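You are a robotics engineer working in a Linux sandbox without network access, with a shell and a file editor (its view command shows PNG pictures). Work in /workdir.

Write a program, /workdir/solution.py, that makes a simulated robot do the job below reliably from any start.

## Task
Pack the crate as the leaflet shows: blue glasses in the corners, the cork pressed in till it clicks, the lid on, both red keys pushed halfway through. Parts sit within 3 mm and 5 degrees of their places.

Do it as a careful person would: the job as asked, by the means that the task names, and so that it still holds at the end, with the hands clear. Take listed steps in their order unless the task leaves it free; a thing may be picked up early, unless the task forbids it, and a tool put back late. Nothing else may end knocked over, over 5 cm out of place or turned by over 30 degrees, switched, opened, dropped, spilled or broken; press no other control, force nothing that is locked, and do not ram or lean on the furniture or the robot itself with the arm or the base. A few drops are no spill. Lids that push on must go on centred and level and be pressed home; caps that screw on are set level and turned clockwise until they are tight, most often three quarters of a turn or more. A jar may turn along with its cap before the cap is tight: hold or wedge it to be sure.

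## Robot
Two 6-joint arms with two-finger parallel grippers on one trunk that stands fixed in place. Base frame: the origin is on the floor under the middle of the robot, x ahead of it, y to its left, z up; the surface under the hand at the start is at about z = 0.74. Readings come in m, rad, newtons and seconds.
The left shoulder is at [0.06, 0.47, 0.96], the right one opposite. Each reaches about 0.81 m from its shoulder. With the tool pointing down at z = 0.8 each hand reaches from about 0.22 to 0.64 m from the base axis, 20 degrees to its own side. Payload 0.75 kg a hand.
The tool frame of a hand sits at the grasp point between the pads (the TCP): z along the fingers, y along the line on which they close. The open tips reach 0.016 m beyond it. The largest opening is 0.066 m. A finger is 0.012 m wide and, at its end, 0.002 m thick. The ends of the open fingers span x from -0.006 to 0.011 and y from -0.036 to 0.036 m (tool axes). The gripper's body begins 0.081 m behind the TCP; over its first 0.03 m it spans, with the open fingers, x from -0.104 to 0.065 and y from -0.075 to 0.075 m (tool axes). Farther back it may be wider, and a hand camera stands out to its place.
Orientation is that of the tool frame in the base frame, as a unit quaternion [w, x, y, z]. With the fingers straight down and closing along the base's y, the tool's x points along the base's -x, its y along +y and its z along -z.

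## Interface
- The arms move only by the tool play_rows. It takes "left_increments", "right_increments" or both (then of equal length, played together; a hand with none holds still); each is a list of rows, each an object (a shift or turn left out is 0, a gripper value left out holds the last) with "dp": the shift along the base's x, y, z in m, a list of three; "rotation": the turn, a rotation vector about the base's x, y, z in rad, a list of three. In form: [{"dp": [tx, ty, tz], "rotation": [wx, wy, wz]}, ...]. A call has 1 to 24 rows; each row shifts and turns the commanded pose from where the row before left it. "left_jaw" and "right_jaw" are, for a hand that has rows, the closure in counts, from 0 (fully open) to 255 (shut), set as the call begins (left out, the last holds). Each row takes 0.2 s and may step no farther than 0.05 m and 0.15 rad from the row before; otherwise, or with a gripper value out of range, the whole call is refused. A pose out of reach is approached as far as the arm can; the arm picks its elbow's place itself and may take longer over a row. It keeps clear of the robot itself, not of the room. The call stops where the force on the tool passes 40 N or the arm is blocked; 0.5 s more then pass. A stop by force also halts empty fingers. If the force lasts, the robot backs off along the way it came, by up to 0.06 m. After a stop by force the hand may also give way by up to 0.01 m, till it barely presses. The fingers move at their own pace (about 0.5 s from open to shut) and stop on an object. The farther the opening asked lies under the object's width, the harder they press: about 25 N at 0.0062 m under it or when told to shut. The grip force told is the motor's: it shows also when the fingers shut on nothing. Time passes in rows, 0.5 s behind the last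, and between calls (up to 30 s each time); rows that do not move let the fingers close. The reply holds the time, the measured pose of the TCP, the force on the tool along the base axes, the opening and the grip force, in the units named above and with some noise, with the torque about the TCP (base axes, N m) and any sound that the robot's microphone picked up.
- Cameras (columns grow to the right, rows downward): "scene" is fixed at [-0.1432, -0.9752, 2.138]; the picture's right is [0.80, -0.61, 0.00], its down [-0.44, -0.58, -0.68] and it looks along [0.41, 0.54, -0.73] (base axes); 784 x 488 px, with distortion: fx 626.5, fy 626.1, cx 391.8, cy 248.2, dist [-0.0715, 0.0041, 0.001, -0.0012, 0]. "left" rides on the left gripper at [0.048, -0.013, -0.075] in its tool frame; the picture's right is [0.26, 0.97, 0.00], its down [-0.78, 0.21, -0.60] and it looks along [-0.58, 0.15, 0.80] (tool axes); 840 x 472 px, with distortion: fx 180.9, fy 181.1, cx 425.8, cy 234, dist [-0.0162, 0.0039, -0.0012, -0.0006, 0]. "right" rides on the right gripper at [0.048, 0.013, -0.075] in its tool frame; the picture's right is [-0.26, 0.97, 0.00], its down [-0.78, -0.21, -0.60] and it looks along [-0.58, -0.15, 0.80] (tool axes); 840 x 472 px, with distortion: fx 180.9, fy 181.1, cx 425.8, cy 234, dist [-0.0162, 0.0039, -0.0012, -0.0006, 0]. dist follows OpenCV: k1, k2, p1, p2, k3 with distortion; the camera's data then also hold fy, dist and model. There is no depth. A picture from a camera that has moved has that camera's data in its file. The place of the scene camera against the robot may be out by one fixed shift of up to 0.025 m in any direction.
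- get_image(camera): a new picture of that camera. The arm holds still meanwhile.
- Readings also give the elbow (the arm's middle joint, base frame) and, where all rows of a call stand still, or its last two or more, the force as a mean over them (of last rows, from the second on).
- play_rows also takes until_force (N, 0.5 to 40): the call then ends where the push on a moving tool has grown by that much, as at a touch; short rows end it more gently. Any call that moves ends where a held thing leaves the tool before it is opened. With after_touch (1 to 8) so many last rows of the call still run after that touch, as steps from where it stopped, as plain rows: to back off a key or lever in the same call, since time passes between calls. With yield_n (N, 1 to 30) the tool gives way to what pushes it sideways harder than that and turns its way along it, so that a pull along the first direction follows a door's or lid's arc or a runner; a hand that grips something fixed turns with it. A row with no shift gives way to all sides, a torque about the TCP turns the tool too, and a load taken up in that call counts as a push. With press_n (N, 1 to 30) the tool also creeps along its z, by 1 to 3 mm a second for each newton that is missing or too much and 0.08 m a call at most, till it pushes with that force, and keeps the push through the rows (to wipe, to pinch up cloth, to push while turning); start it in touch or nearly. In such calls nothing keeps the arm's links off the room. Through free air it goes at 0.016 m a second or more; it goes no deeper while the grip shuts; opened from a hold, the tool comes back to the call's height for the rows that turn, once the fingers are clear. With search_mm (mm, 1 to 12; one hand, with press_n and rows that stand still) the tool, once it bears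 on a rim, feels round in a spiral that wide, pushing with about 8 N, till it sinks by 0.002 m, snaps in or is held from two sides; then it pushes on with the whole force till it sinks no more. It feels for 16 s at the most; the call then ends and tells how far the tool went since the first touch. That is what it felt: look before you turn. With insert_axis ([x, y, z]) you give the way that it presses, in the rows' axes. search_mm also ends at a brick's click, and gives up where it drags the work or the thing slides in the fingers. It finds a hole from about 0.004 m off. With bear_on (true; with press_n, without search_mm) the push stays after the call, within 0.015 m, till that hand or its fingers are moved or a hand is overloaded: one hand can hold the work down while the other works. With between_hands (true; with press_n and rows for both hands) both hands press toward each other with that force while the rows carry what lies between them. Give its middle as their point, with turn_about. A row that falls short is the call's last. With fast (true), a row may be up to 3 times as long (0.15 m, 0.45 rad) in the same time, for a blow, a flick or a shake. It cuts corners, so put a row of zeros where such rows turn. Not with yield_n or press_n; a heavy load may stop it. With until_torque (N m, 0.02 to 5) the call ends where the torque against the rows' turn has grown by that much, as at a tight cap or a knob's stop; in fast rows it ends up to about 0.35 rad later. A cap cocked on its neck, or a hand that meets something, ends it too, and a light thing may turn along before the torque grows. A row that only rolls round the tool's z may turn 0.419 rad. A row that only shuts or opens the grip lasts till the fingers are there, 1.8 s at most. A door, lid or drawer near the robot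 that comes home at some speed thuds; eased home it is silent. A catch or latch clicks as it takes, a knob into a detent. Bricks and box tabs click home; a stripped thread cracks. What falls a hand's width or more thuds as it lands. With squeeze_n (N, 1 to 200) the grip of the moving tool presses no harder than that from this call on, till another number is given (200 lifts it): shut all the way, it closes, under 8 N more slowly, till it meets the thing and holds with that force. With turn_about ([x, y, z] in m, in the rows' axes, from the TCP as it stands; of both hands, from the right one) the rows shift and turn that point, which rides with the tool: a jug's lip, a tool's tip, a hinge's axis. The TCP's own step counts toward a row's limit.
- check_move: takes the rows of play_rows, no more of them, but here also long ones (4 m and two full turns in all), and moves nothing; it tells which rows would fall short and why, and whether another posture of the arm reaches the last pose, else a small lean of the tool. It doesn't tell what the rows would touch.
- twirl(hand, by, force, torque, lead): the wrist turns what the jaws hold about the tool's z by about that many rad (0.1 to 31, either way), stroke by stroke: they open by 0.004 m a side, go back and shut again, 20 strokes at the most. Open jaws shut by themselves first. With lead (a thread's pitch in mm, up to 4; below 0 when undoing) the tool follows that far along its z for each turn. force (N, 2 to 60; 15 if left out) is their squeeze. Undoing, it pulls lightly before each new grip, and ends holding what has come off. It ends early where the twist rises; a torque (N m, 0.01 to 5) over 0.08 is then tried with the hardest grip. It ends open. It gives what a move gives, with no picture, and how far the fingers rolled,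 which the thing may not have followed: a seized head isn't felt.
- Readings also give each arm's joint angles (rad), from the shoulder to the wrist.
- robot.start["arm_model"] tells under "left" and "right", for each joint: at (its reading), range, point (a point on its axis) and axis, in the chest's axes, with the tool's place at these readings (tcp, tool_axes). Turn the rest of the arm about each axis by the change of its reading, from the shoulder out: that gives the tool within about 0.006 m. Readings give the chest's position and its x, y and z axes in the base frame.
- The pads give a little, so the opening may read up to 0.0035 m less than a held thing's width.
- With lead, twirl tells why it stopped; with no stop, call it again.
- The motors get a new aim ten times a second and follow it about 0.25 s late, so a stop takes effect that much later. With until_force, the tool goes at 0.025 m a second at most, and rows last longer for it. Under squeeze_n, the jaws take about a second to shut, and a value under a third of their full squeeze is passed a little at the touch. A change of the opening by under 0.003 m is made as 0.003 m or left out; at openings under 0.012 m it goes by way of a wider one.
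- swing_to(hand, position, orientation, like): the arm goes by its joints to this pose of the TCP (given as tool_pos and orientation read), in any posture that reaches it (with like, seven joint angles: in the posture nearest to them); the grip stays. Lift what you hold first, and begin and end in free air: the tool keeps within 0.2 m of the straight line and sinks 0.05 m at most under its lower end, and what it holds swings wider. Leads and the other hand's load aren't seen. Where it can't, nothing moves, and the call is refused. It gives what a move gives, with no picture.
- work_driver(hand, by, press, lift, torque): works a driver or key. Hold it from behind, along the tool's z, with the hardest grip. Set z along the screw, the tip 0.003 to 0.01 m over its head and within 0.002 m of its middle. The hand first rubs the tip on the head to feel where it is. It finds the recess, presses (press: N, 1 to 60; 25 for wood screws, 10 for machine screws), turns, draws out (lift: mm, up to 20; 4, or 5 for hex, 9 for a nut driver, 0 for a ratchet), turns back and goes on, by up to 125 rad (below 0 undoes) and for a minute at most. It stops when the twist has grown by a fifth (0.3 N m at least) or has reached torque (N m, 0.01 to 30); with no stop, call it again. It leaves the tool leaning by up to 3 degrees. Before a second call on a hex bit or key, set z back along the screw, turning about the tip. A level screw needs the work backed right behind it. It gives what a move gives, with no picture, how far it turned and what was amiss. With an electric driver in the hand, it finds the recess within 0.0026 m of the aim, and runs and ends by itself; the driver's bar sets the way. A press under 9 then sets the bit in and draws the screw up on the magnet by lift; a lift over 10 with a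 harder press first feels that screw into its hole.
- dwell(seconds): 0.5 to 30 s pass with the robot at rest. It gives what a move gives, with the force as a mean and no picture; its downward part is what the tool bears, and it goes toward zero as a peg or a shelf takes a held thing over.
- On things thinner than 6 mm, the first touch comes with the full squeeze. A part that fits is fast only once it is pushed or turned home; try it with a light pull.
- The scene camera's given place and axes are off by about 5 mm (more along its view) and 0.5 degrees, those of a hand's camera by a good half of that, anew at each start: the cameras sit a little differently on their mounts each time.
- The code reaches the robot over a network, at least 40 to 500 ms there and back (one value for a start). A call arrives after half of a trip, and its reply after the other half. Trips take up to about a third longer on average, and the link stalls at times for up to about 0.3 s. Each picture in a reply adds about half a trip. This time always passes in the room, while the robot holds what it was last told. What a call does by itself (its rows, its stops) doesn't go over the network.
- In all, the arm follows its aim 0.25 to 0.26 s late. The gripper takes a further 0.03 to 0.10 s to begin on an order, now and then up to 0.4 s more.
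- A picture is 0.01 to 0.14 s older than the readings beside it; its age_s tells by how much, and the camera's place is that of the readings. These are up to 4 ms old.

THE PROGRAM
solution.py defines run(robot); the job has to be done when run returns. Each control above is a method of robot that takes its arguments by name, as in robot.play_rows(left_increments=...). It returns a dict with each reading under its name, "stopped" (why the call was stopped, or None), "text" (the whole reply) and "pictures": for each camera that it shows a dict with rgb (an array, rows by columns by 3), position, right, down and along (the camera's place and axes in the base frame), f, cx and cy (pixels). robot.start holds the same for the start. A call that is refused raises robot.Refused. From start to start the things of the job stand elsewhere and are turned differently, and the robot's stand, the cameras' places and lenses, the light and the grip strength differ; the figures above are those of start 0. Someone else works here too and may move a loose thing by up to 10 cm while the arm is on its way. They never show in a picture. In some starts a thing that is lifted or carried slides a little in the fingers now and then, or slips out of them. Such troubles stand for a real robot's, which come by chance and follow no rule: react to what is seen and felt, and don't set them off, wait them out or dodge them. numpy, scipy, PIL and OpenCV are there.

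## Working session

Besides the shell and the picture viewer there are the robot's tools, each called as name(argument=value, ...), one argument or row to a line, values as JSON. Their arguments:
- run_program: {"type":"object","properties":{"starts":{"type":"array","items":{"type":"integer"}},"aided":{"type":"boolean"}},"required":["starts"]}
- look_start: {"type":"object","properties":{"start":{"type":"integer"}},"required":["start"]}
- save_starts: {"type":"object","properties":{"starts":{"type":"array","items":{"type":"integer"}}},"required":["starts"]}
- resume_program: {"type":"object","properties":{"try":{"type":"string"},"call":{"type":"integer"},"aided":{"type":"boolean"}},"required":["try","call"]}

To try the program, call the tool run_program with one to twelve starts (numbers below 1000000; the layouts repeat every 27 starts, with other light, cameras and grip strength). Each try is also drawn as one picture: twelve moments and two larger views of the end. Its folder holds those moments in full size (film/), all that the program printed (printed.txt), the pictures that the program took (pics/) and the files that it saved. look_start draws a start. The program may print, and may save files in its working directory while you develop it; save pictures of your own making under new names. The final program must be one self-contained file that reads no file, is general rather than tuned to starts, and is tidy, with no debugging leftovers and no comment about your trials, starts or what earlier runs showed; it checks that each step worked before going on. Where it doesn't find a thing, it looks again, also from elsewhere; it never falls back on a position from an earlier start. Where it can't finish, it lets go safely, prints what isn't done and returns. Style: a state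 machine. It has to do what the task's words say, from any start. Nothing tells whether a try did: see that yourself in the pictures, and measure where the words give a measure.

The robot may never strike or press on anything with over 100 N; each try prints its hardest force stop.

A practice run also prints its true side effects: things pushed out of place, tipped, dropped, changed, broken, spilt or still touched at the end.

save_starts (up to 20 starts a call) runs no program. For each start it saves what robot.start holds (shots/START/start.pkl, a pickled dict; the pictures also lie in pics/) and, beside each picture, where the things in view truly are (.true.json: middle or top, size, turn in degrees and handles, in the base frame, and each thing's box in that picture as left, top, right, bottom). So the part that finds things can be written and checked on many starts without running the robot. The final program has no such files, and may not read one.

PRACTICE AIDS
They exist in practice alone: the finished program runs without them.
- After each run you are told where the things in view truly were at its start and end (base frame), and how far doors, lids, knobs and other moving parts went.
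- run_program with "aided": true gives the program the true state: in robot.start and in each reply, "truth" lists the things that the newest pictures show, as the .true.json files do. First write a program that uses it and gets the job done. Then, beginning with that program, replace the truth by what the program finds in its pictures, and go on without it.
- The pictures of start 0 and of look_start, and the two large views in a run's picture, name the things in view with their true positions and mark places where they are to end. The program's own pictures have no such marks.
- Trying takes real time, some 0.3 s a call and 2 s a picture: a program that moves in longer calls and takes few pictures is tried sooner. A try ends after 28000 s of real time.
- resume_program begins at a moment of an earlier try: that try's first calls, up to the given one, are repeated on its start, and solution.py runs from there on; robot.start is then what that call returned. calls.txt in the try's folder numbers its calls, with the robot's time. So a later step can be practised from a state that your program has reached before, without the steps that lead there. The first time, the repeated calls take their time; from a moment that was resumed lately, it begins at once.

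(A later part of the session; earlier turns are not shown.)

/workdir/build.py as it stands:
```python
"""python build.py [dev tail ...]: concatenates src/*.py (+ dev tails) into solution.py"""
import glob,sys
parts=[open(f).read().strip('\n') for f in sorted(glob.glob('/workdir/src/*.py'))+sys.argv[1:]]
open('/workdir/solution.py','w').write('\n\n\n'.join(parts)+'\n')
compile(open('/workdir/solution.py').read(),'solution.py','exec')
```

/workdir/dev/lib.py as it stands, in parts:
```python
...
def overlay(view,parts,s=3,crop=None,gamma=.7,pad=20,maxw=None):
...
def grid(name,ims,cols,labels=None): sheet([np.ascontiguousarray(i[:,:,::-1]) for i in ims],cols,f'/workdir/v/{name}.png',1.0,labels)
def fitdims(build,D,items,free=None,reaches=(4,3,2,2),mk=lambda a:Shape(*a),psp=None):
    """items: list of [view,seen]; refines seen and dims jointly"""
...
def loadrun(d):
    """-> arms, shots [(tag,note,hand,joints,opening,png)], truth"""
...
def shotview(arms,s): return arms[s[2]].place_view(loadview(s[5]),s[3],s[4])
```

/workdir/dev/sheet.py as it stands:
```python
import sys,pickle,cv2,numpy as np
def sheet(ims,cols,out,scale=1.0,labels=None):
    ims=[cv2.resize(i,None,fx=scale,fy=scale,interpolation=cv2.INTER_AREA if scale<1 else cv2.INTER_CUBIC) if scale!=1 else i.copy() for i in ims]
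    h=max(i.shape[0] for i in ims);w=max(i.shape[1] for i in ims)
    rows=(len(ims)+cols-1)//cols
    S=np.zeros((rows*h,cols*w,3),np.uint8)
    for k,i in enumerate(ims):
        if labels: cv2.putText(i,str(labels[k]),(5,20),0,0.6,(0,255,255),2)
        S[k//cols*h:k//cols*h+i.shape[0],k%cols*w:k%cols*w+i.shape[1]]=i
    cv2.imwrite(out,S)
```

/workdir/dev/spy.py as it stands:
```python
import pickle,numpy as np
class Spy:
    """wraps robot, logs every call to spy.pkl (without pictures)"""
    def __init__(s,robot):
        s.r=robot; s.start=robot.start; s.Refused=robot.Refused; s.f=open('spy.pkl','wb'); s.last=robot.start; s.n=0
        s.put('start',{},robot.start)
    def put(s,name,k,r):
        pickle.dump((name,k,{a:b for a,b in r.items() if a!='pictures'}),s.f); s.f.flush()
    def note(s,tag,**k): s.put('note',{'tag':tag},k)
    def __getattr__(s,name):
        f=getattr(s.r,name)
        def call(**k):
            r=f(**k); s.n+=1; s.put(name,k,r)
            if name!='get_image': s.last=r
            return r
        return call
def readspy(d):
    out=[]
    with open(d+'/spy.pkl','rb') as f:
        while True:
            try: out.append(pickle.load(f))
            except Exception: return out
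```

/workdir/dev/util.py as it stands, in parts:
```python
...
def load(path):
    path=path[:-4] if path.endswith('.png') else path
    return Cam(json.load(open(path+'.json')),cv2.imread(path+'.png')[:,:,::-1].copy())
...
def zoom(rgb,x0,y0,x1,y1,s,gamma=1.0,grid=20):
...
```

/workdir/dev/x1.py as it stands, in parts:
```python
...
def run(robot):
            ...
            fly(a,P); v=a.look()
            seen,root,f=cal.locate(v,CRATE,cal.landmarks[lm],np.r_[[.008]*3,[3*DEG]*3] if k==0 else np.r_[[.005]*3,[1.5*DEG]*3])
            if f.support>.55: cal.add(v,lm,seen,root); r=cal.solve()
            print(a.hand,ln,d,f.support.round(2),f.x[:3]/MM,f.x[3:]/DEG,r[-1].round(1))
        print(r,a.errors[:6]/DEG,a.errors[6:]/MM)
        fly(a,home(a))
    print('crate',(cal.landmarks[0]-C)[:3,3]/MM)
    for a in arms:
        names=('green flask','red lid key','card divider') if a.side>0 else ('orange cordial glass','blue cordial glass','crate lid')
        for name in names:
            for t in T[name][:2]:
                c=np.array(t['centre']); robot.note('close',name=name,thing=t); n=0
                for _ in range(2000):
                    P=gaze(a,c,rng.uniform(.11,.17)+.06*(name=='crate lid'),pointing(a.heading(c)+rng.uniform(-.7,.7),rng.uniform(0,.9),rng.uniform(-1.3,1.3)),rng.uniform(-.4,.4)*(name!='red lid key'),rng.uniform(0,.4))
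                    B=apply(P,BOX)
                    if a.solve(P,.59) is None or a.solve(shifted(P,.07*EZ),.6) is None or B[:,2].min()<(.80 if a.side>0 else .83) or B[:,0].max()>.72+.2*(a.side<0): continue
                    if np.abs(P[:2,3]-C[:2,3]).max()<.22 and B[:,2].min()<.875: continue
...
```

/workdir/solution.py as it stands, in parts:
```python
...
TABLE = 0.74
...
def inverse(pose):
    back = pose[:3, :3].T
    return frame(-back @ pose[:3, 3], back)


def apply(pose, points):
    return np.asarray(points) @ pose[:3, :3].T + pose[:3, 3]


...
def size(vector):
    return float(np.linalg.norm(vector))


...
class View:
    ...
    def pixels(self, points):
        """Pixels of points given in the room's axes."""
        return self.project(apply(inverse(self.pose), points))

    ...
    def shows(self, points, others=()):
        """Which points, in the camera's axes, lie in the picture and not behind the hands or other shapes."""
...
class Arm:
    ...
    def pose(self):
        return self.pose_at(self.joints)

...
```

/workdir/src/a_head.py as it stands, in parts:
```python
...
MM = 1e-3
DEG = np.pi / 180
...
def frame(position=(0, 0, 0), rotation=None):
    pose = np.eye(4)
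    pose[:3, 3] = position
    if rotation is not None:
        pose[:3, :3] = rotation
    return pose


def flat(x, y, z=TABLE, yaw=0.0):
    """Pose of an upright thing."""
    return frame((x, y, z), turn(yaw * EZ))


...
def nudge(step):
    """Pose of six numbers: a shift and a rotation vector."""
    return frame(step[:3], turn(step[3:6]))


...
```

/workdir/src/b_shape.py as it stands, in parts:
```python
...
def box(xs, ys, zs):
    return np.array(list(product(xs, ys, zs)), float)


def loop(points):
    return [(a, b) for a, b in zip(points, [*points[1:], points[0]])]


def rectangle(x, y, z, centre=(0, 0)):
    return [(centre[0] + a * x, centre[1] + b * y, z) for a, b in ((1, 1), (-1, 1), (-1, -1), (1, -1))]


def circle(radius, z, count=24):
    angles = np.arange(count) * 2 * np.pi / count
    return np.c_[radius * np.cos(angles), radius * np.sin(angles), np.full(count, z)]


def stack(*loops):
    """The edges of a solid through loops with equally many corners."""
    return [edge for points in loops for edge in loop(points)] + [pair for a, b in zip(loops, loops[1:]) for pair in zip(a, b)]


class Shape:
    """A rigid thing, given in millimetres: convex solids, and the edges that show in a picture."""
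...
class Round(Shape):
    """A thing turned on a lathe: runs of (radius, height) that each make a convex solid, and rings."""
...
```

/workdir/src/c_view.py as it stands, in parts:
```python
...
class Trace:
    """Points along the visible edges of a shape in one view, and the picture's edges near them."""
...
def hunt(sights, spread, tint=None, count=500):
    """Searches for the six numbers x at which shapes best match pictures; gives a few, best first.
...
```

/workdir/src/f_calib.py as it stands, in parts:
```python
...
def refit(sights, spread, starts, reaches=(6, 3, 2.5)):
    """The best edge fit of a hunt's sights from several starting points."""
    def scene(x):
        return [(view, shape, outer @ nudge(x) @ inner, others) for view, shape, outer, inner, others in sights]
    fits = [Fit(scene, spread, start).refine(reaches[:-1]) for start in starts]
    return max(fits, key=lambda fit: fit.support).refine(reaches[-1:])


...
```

View /workdir/v/a.png

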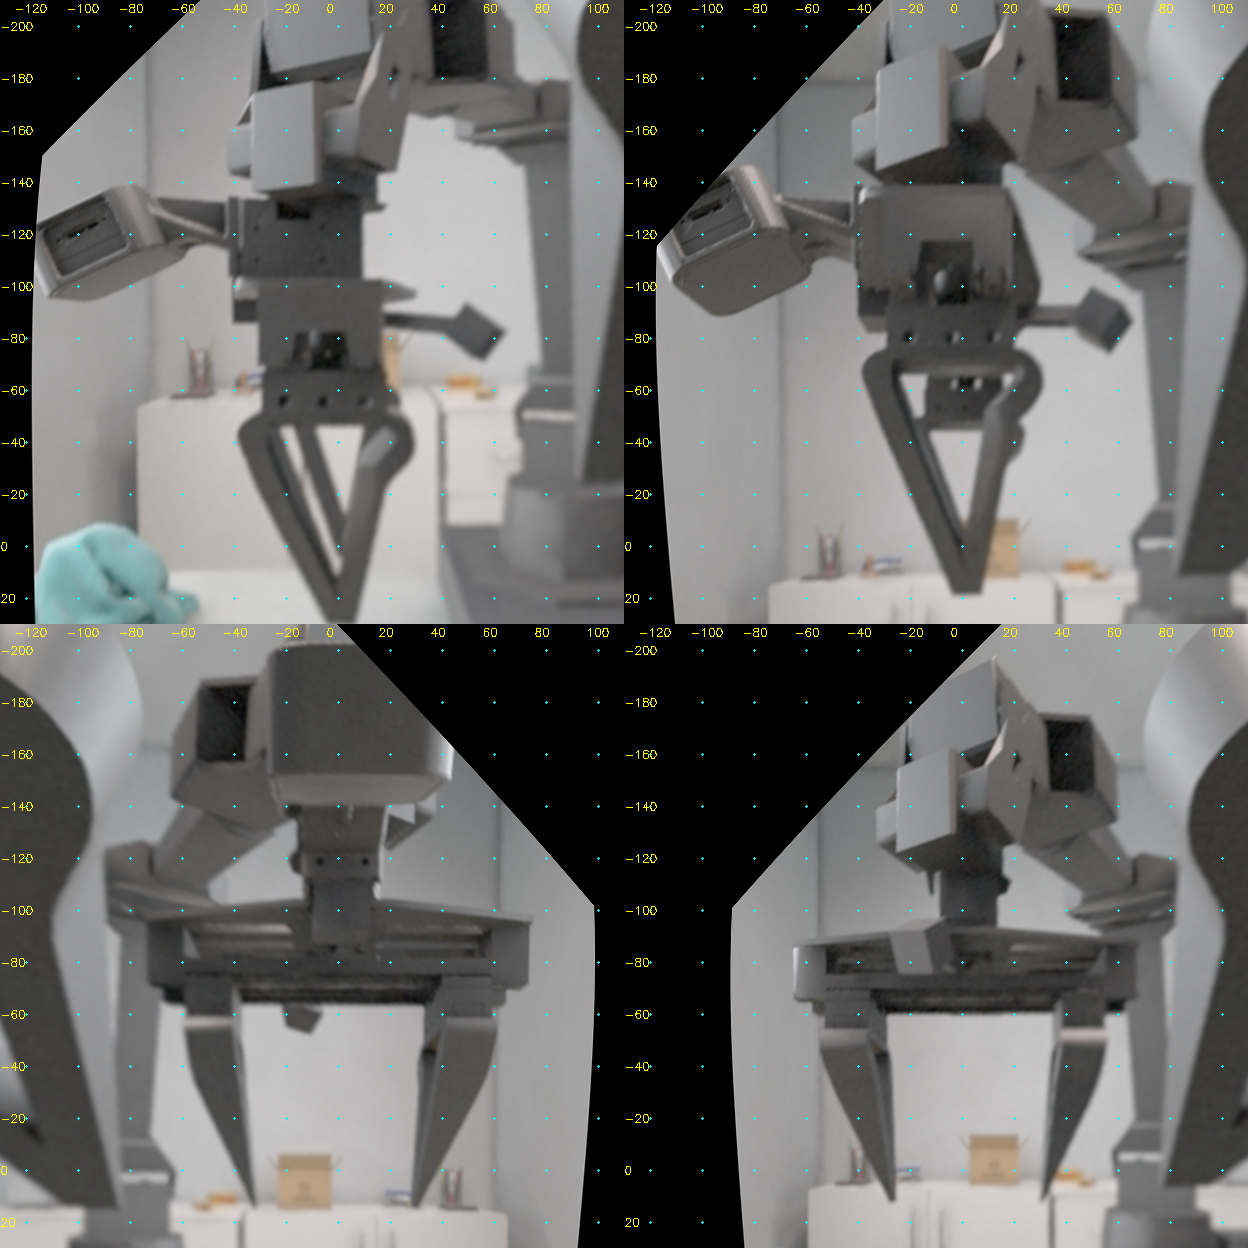

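```bash
cd /workdir
cd dev; cat > m1.py <<'E'
from lib import *
CAL=pickle.load(open('cal8.pkl','rb'))
def run8(s):
    arms,shots,T=loadrun(f'/workdir/runs/008_start{s}')
    for h,a in arms.items(): a.errors,a.mount=CAL[s][0][h]
    C=[t for t in T if t['name']=='plywood crate'][0]; off=CAL[s][1][:3,3]-(*C['centre'][:2],TABLE)
    return arms,shots,T,off
def closeups(name,starts=(6,16,10,3,7,17)):
    for s in starts:
        arms,shots,T,off=run8(s)
        for x in shots:
            if x[0]=='close' and x[1]['name']==name: yield shotview(arms,x),x[1]['thing'],off,s
def crop(v,c,r,size_=310,gamma=.7):
    p=v.pixels(np.array([c]))[0]; R=int(r/size(c-v.pose[:3,3])*181*1.15)+4
    x0,y0=max(int(p[0]-R),0),max(int(p[1]-R),0); return zoom(v.colour.clip(0,1)*255,x0,y0,x0+2*R,y0+2*R,size_/2/R,gamma,0)
if __name__=='__main__':
    ims=[]
    for name,r,n in (('red lid key',.032,6),('green flask',.04,6),('blue cordial glass',.045,3),('orange cordial glass',.045,3)):
        L=list(closeups(name,(6,16,10,3))); ims+=[crop(v,np.array(t['centre'])+off,r) for v,t,off,s in L[::max(1,len(L)//n)][:n]]
    c=np.array([.473,.374,.758]); arms,shots,T,off=run8(16); V=[shotview(arms,x) for x in shots if x[2]=='left']
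    V=sorted([v for v in V if v.shows(apply(inverse(v.pose),[c+off]))[0]],key=lambda v:size(v.pose[:3,3]-c))
    ims+=[crop(v,c+off,.022) for v in V[:6]]; print([t for t in T if 'cork' in t['name']])
    grid('a',ims,6)
E
python m1.py
```

```text
[]
```

View /workdir/v/a.png

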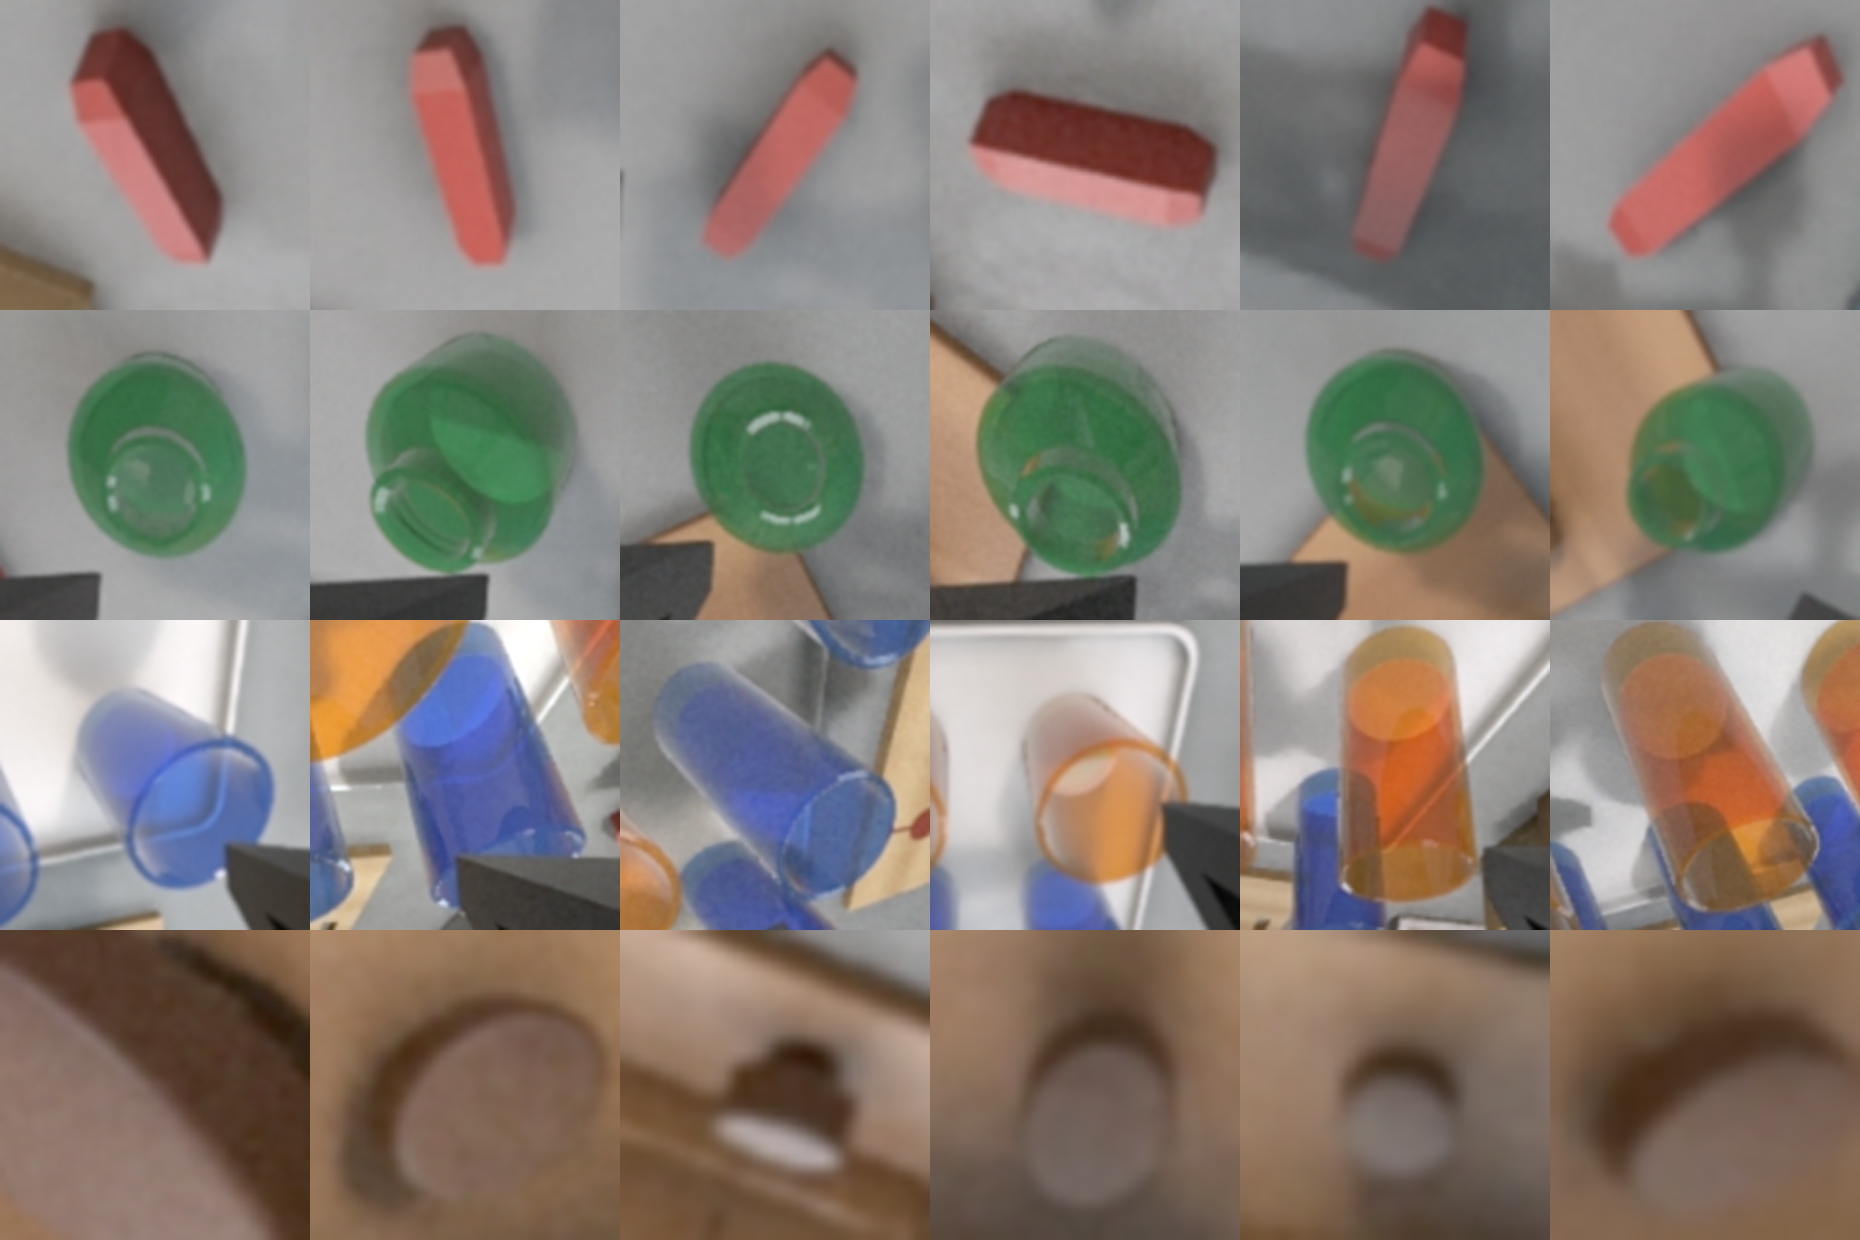

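```bash
cd /workdir/dev; cat > m2.py <<'E'
from m1 import *
import sys
def key(L,w,h,t,ew,eh):
    loops=[[(x,a*y,b*z) for a,b in ((1,1),(-1,1),(-1,-1),(1,-1))] for x,y,z in ((-L,ew,eh),(t-L,w,h),(L-t,w,h),(L,ew,eh))]
    return [np.concatenate(loops)],stack(*loops)
def flask(r,z1,rn,z2,rl,z3,H,ri): return [[(r,0),(r,z1),(rn,z2)],[(rl,z3),(rl,H)]],[(r,0),(r,z1),(rl,H),(ri,H)],True
def glass(r0,r1,H,ri,rb,zb): return [[(r0,0),(r1,H)]],[(r1,H),(ri,H),(rb,zb),(r0,0)],False
def cork(rp,r0,z1,rh,H): return [[(r0,0),(rp,z1)],[(rh,z1),(rh,H)]],[(r0,0),(rh,z1),(rh,H)]
def lid(X,Y,t,hx,hy,H,sx,sy,at,fx,fy):
    E=stack(rectangle(X,Y,0),rectangle(X,Y,t))+stack(rectangle(fx,fy,t),rectangle(hx,hy,H))
    for b in (-1,1): E+=loop(rectangle(sx,sy,t,(0,b*at)))
    return [box((-X,X),(-Y,Y),(0,t)),rectangle(fx,fy,t)+rectangle(hx,hy,H)],E
psp=np.r_[.003,.003,.0005,.3*DEG,.3*DEG,3*DEG]
def items(names,pose,shape,flt=lambda t:True,pre=(6,3)):
    out=[]
    for n in names:
        for v,t,off,s in closeups(n):
            if not flt(t): continue
            P=pose(t,off); sights=[(v,shape,inverse(v.pose)@P,np.eye(4),())]
            f=refit(sights,psp,hunt(sights,psp*[.7,.7,1,1,1,.5])[:1]); out.append([v,inverse(v.pose)@P@nudge(f.x)])
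    return out
def show(I,S,n): return [overlay(v,[(S,seen)],maxw=380,pad=6) for v,seen in I[::max(1,len(I)//n)][:n]]
foot=lambda t,off:flat(*(t['centre']+off)[:2],t['foot_top_z'][0],(t['yaw']+90)*DEG)
if __name__=='__main__':
    ims=[]
    D=dict(L=27,w=6,h=8,t=6,ew=4,eh=6); I=items(['red lid key'],lambda t,off:flat(*(t['centre']+off),t['yaw']*DEG),Shape(*key(**D)),lambda t:t['tilt']==0)
    D=fitdims(key,D,I,reaches=(3,2,2),psp=psp); ims+=show(I,Shape(*key(**D)),5)
    mk=lambda a:Round(*a)
    D=dict(r=23,z1=36,rn=13,z2=47,rl=13,z3=47,H=58,ri=9.5); I=items(['green flask'],foot,mk(flask(**D)),lambda t:t['tilt']==0)
    D=fitdims(flask,D,I,['r','z1','rl','H','ri','z2'],reaches=(4,3,2,2),psp=psp,mk=mk); ims+=show(I,mk(flask(**D)),5)
    D=dict(r0=16.5,r1=20.5,H=70,ri=18.5,rb=14.5,zb=8); I=items(['blue cordial glass','orange cordial glass'],foot,mk(glass(**D)))
    D=fitdims(glass,D,I,reaches=(3,2,2),psp=psp,mk=mk); ims+=show(I,mk(glass(**D)),5)
    D=dict(X=90,Y=112,t=8,hx=45,hy=7,H=34,sx=16,sy=5.5,at=94.5,fx=45,fy=7); I=items(['crate lid'],foot,Shape(*lid(**D)))
    D=fitdims(lid,D,I,reaches=(4,3,2,2),psp=psp); ims+=show(I,Shape(*lid(**D)),5)
    grid('a',ims,5)
E
python m2.py | grep -v '^[43] '
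```

```text
2 0.765 {'L': 27.11, 'w': 6.06, 'h': 7.96, 't': 6.88, 'ew': 4.01, 'eh': 5.84}
2 0.775 {'L': 27.12, 'w': 6.07, 'h': 7.94, 't': 6.99, 'ew': 4.01, 'eh': 5.85}
sd {'L': 0.09, 'w': 0.04, 'h': 0.08, 't': 0.1, 'ew': 0.07, 'eh': 0.11}
2 0.707 {'r': 23.41, 'z1': 34.57, 'rl': 12.32, 'H': 56.86, 'ri': 9.49, 'z2': 46.01}
2 0.714 {'r': 23.46, 'z1': 34.36, 'rl': 12.31, 'H': 56.74, 'ri': 9.42, 'z2': 45.99}
sd {'r': 0.07, 'z1': 0.26, 'rl': 0.06, 'H': 0.27, 'ri': 0.07, 'z2': 0.62}
2 0.648 {'r0': 16.91, 'r1': 20.64, 'H': 69.97, 'ri': 18.56, 'rb': 14.51, 'zb': 7.94}
2 0.655 {'r0': 17.06, 'r1': 20.67, 'H': 69.82, 'ri': 18.58, 'rb': 14.53, 'zb': 7.78}
sd {'r0': 0.03, 'r1': 0.03, 'H': 0.09, 'ri': 0.03, 'rb': 0.04, 'zb': 0.14}
2 0.716 {'X': 90.31, 'Y': 112.31, 't': 7.43, 'hx': 46.73, 'hy': 8.54, 'H': 34.22, 'sx': 15.78, 'sy': 5.23, 'at': 94.59, 'fx': 45.41, 'fy': 8.44}
2 0.732 {'X': 90.34, 'Y': 112.29, 't': 7.42, 'hx': 47.1, 'hy': 8.67, 'H': 34.07, 'sx': 15.82, 'sy': 5.22, 'at': 94.6, 'fx': 45.48, 'fy': 8.71}
sd {'X': 0.16, 'Y': 0.17, 't': 0.18, 'hx': 0.15, 'hy': 0.04, 'H': 0.19, 'sx': 0.12, 'sy': 0.06, 'at': 0.15, 'fx': 0.15, 'fy': 0.08}
```

View /workdir/v/a.png

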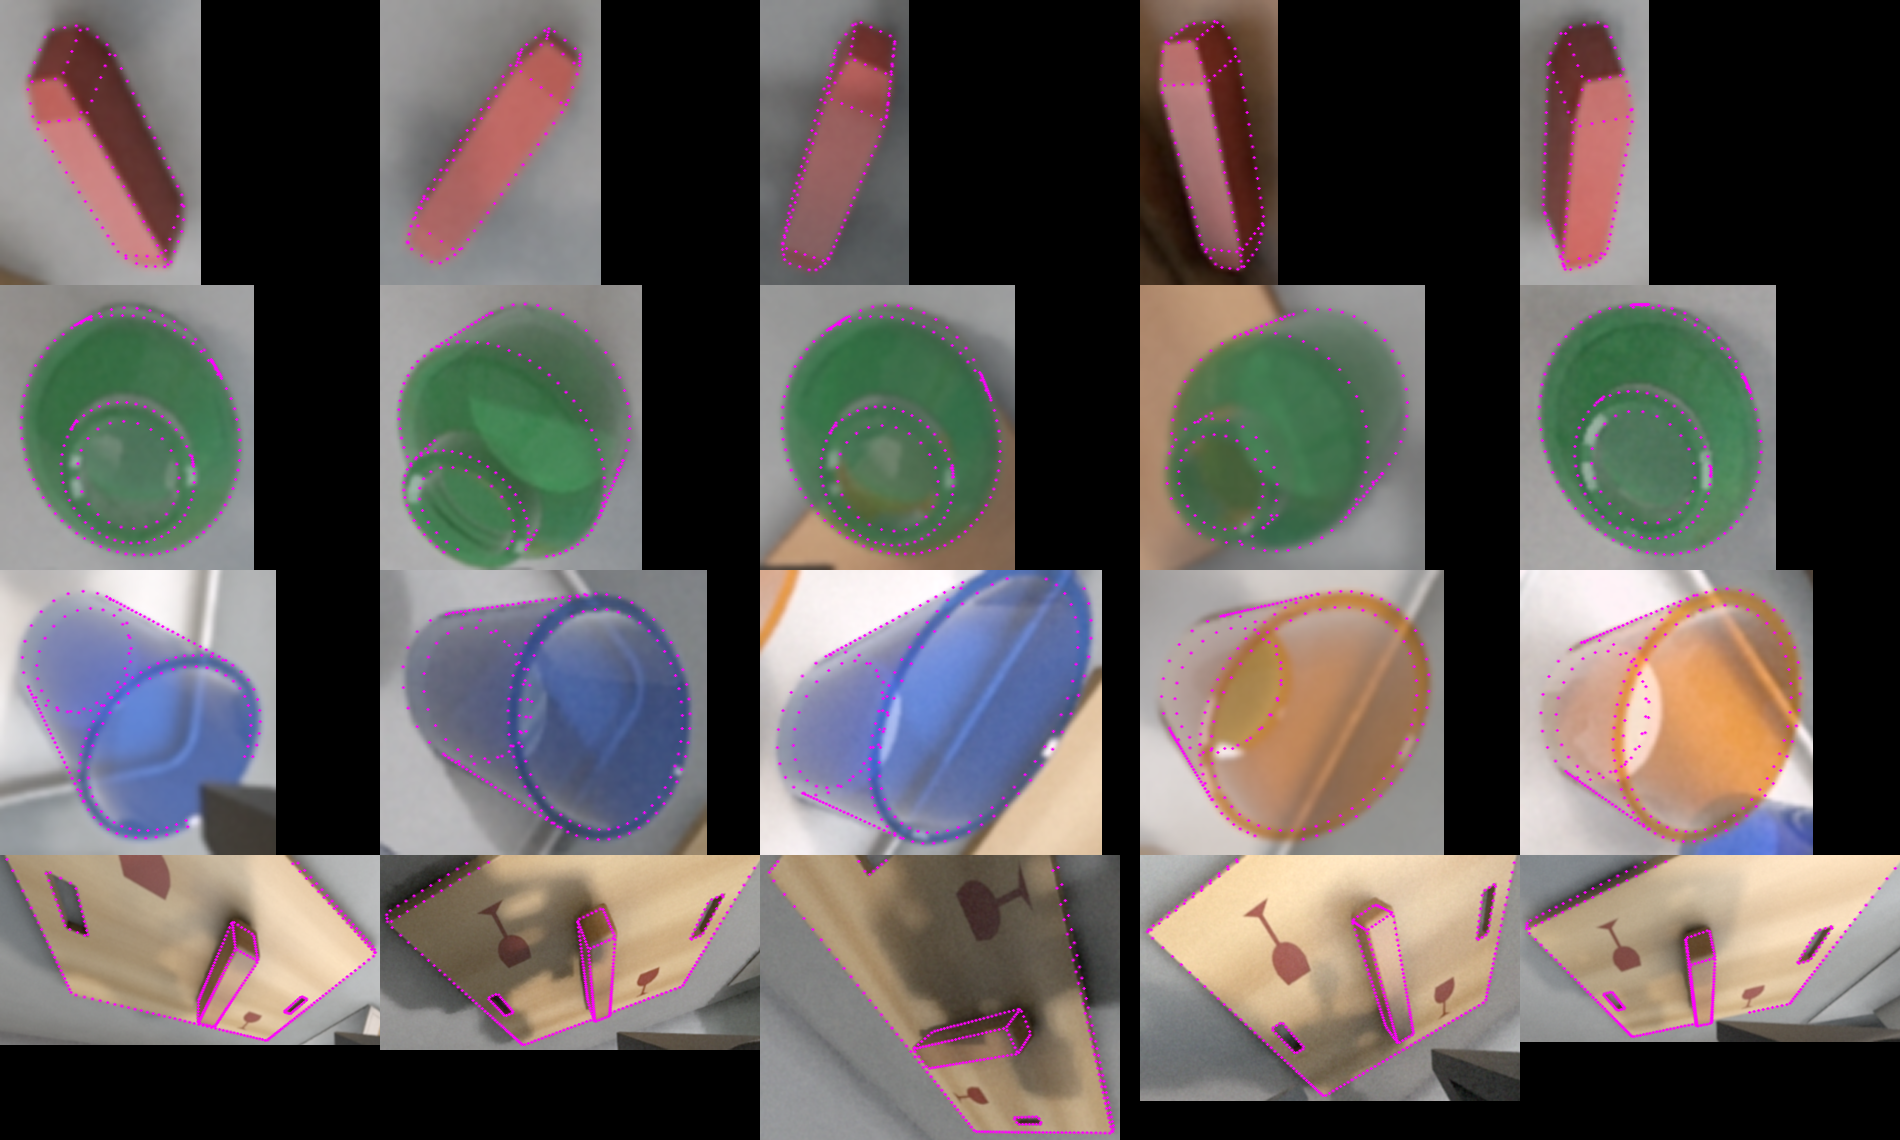

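```bash
cd /workdir/dev; cat > m3.py <<'E'
from m2 import *
def plane(v,P,xs,zs,axis,off,s,gamma=.6):
    a=np.arange(*xs,1/s); z=np.arange(zs[1],zs[0],-1/s); A,Z=np.meshgrid(a,z)
    pts=np.stack({'y':[A,A*0+off,Z],'x':[A*0+off,A,Z],'z':[A,Z,A*0+off]}[axis],-1)*MM
    px=v.pixels(apply(P,pts.reshape(-1,3))).reshape(*A.shape,2).astype(np.float32)
    im=cv2.remap((255*v.colour.clip(0,1)**gamma).astype(np.uint8),px[...,0],px[...,1],cv2.INTER_CUBIC)
    for x in range(-(-xs[0]//10)*10,xs[1],10):
        if x%20==0: cv2.putText(im,str(x),(int((x-xs[0])*s)-12,12),0,.38,(255,255,0),1)
        for y in range(-(-zs[0]//10)*10,zs[1],10): cv2.circle(im,(int((x-xs[0])*s),int((zs[1]-y)*s)),1,(0,255,255),-1); cv2.putText(im,str(y),(0,int((zs[1]-y)*s)+4),0,.38,(255,255,0),1)
    return im
if __name__=='__main__':
    ims=[]
    D=dict(X=90,Y=112,t=8,hx=47,hy=8.6,H=34,sx=15.8,sy=5.2,at=94.5,fx=45.5,fy=8.6); I=items(['crate lid'],foot,Shape(*lid(**D)))
    I.sort(key=lambda i:-abs(inverse(i[1])[1,3]))
    for v,seen in I[:2]: ims.append(plane(v,v.pose@seen,(-90,90),(-5,50),'y',8.6*np.sign(inverse(seen)[1,3]),5))
    L=[(v,flat(*(t['centre']+off)[:2],.748,t['yaw']*DEG),t) for v,t,off,s in closeups('card divider') if t['tilt']==0]
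    L.sort(key=lambda i:(inverse(i[1])@i[0].pose)[1,3]/(inverse(i[1])@i[0].pose)[2,3])
    for v,P,t in L[:4]: ims.append(plane(v,P,(-100,100),(-20,55),'y',-1.5,4.6,.5)); print((inverse(P)@v.pose)[:3,3])
    for v,P,t in L[-2:]: ims.append(plane(v,P,(-130,130),(-10,130),'z',0,3.5,.5)); print((inverse(P)@v.pose)[:3,3])
    grid('a',ims,2)
E
python m3.py
```

```text
[-0.05 -0.08  0.1 ]
[-0.08 -0.07  0.12]
[-0.05 -0.07  0.14]
[ 0.01 -0.07  0.16]
[ 0.04 -0.02  0.15]
[ 0.01 -0.02  0.16]
```

View /workdir/v/a.png

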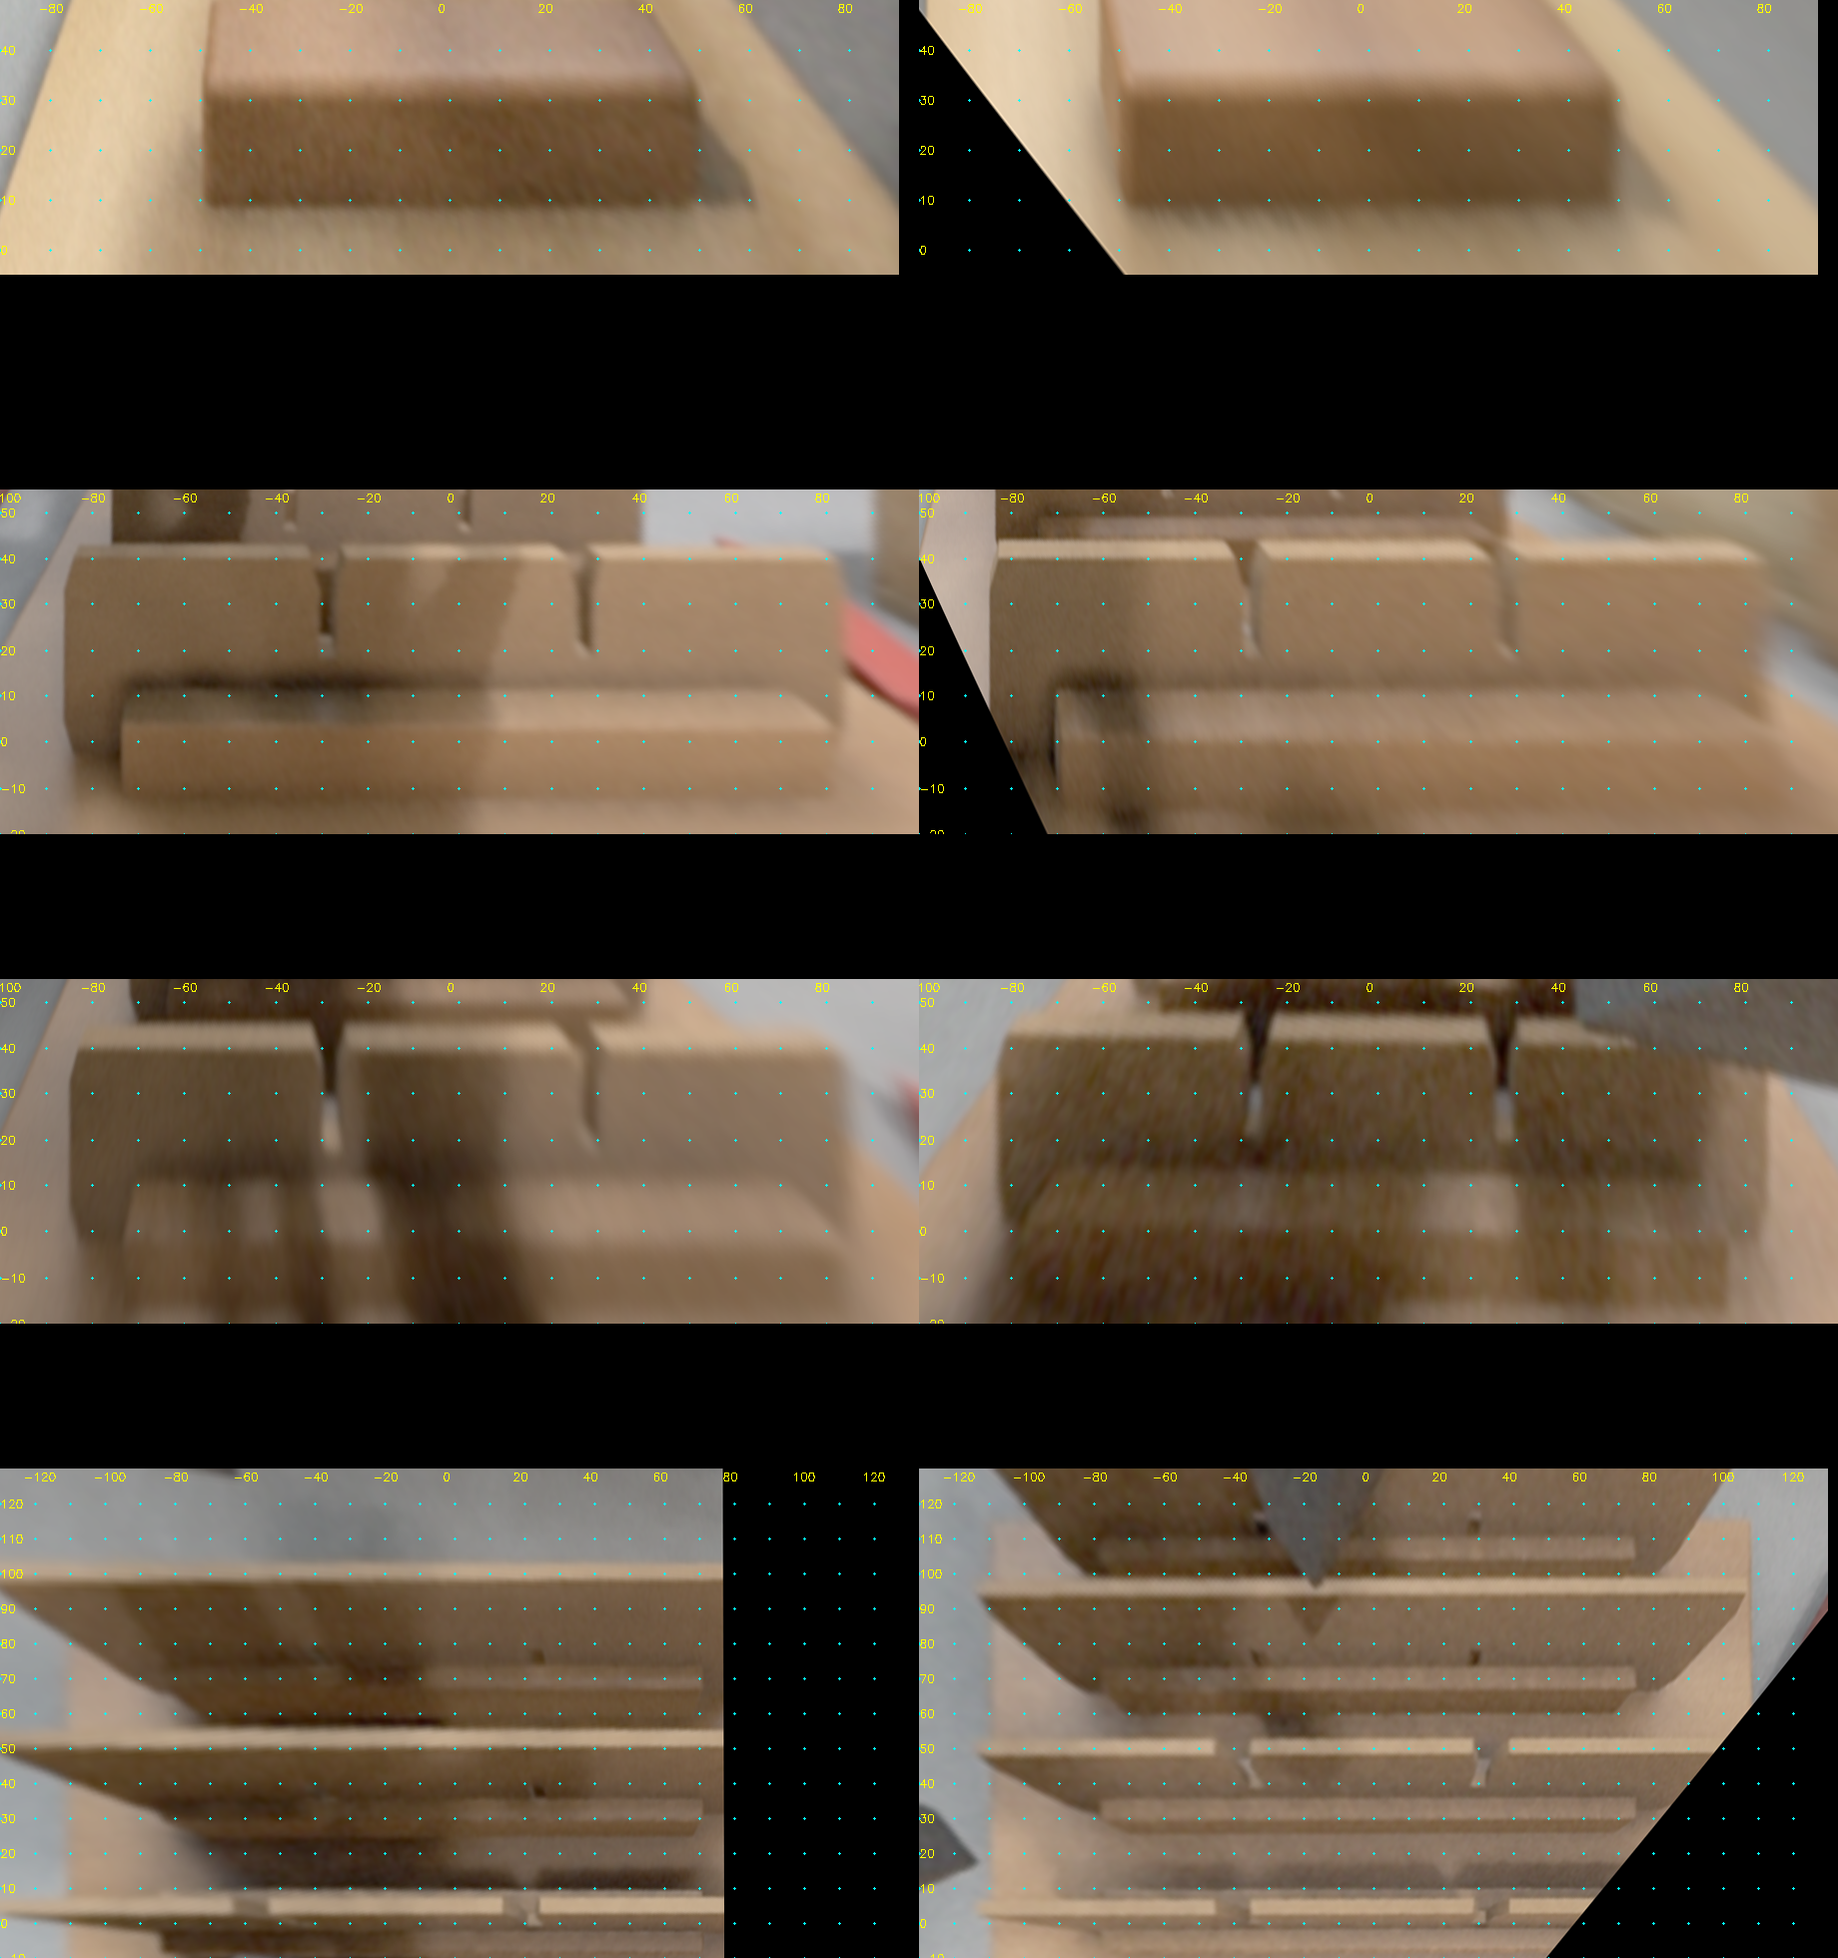

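```bash
cd /workdir/dev; cat > m4.py <<'E'
from m2 import *
def divider(up):
    half=[(20,42),(23.8,42),(25.7,35),(25.7,20.5),(29.3,20.5),(29.3,35),(31.2,42),(81.5,42),(84,35),(84,7),(81.5,0)][1:]
    prof=[(x,z if up else 42-z) for x,z in half+[(-x,z) for x,z in half[::-1]]]
    faces=[[(x,y,z) for x,z in prof] for y in (-1.5,1.5)]
    return [np.concatenate(faces)],loop(faces[0])+loop(faces[1])
def rack(X,Y,t,d0,r0,r1,rl,rh,full=True):
    S=[box((-X,X),(-Y,Y),(0,t))]; E=stack(rectangle(X,Y,0),rectangle(X,Y,t))
    for k in range(4):
        x=d0+34*k
        for b in (-1,1):
            S.append(box((x+b*r0,x+b*r1),(-rl,rl),(t,rh))); E+=loop(rectangle((r1-r0)/2,rl,rh,(x+b*(r0+r1)/2,0)))+[((x+b*r1,-rl,t),(x+b*r1,rl,t))]
        if full:
            s,e=divider(k<2); T=lambda p:np.array(p,float)[...,[1,0,2]]+(x,0,t); S.append(T(s[0])); E+=list(T(e))
    return S,E
if __name__=='__main__':
    D=dict(X=105,Y=110,t=8,d0=-14.5,r0=2,r1=8,rl=70,rh=22); S=Shape(*rack(**D)); I=[]
    for s in (6,16,10,3,7,17):
        arms,shots,T,off=run8(s); t=min([t for t in T if t['name']=='card divider'],key=lambda t:t['centre'][0])
        P=flat(*(t['centre']+off)[:2],TABLE,(t['yaw']+90)*DEG)@frame((.0145,0,0))
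        for x in shots:
            if x[2]=='left' and (x[0]=='survey' or x[1].get('name')=='card divider'):
                v=shotview(arms,x); sights=[(v,S,inverse(v.pose)@P,np.eye(4),())]
                if Trace(v,S,inverse(v.pose)@P).count<150: continue
                f=refit(sights,psp,hunt(sights,psp*[.7,.7,1,1,1,.5])[:1]); I.append([v,inverse(v.pose)@P@nudge(f.x)])
    D=fitdims(rack,D,I[::2],reaches=(3,2,2),psp=psp); ims=show(I[::2],Shape(*rack(**D)),5)
    arms,shots,T,off=run8(16); c=np.array([.473,.374,.748])+off; V=[shotview(arms,x) for x in shots if x[2]=='left']
    V=sorted([v for v in V if v.shows(apply(inverse(v.pose),[c+[0,0,.02]]))[0]],key=lambda v:size(v.pose[:3,3]-c))[1:7]
    D=dict(rp=9.5,r0=8.5,z1=9,rh=13,H=20); mk=lambda a:Round(*a); S=mk(cork(**D)); I=[]
    for v in V:
        sights=[(v,S,inverse(v.pose)@frame(c),np.eye(4),())]; f=refit(sights,psp,hunt(sights,psp*[.7,.7,1,1,1,.5])[:1]); I.append([v,inverse(v.pose)@frame(c)@nudge(f.x)])
    D=fitdims(cork,D,I,['rp','r0','z1','rh'],reaches=(2,2),psp=psp,mk=mk); ims+=show(I,mk(cork(**D)),5)
    grid('a',ims,5)
E
python m4.py
```

```text
3 0.749 {'X': 104.76, 'Y': 109.22, 't': 7.94, 'd0': -13.33, 'r0': 2.24, 'r1': 7.94, 'rl': 69.78, 'rh': 22.33}
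2 0.756 {'X': 104.11, 'Y': 109.01, 't': 8.07, 'd0': -12.48, 'r0': 2.41, 'r1': 7.95, 'rl': 69.7, 'rh': 22.61}
2 0.774 {'X': 103.83, 'Y': 108.96, 't': 8.14, 'd0': -12.11, 'r0': 2.43, 'r1': 7.94, 'rl': 69.69, 'rh': 22.74}
sd {'X': 0.12, 'Y': 0.05, 't': 0.13, 'd0': 0.13, 'r0': 0.03, 'r1': 0.02, 'rl': 0.07, 'rh': 0.14}
2 0.752 {'rp': 9.11, 'r0': 8.28, 'z1': 8.12, 'rh': 12.54}
2 0.787 {'rp': 8.71, 'r0': 7.85, 'z1': 7.78, 'rh': 12.41}
sd {'rp': 2.32, 'r0': 0.58, 'z1': 0.66, 'rh': 0.17}
```

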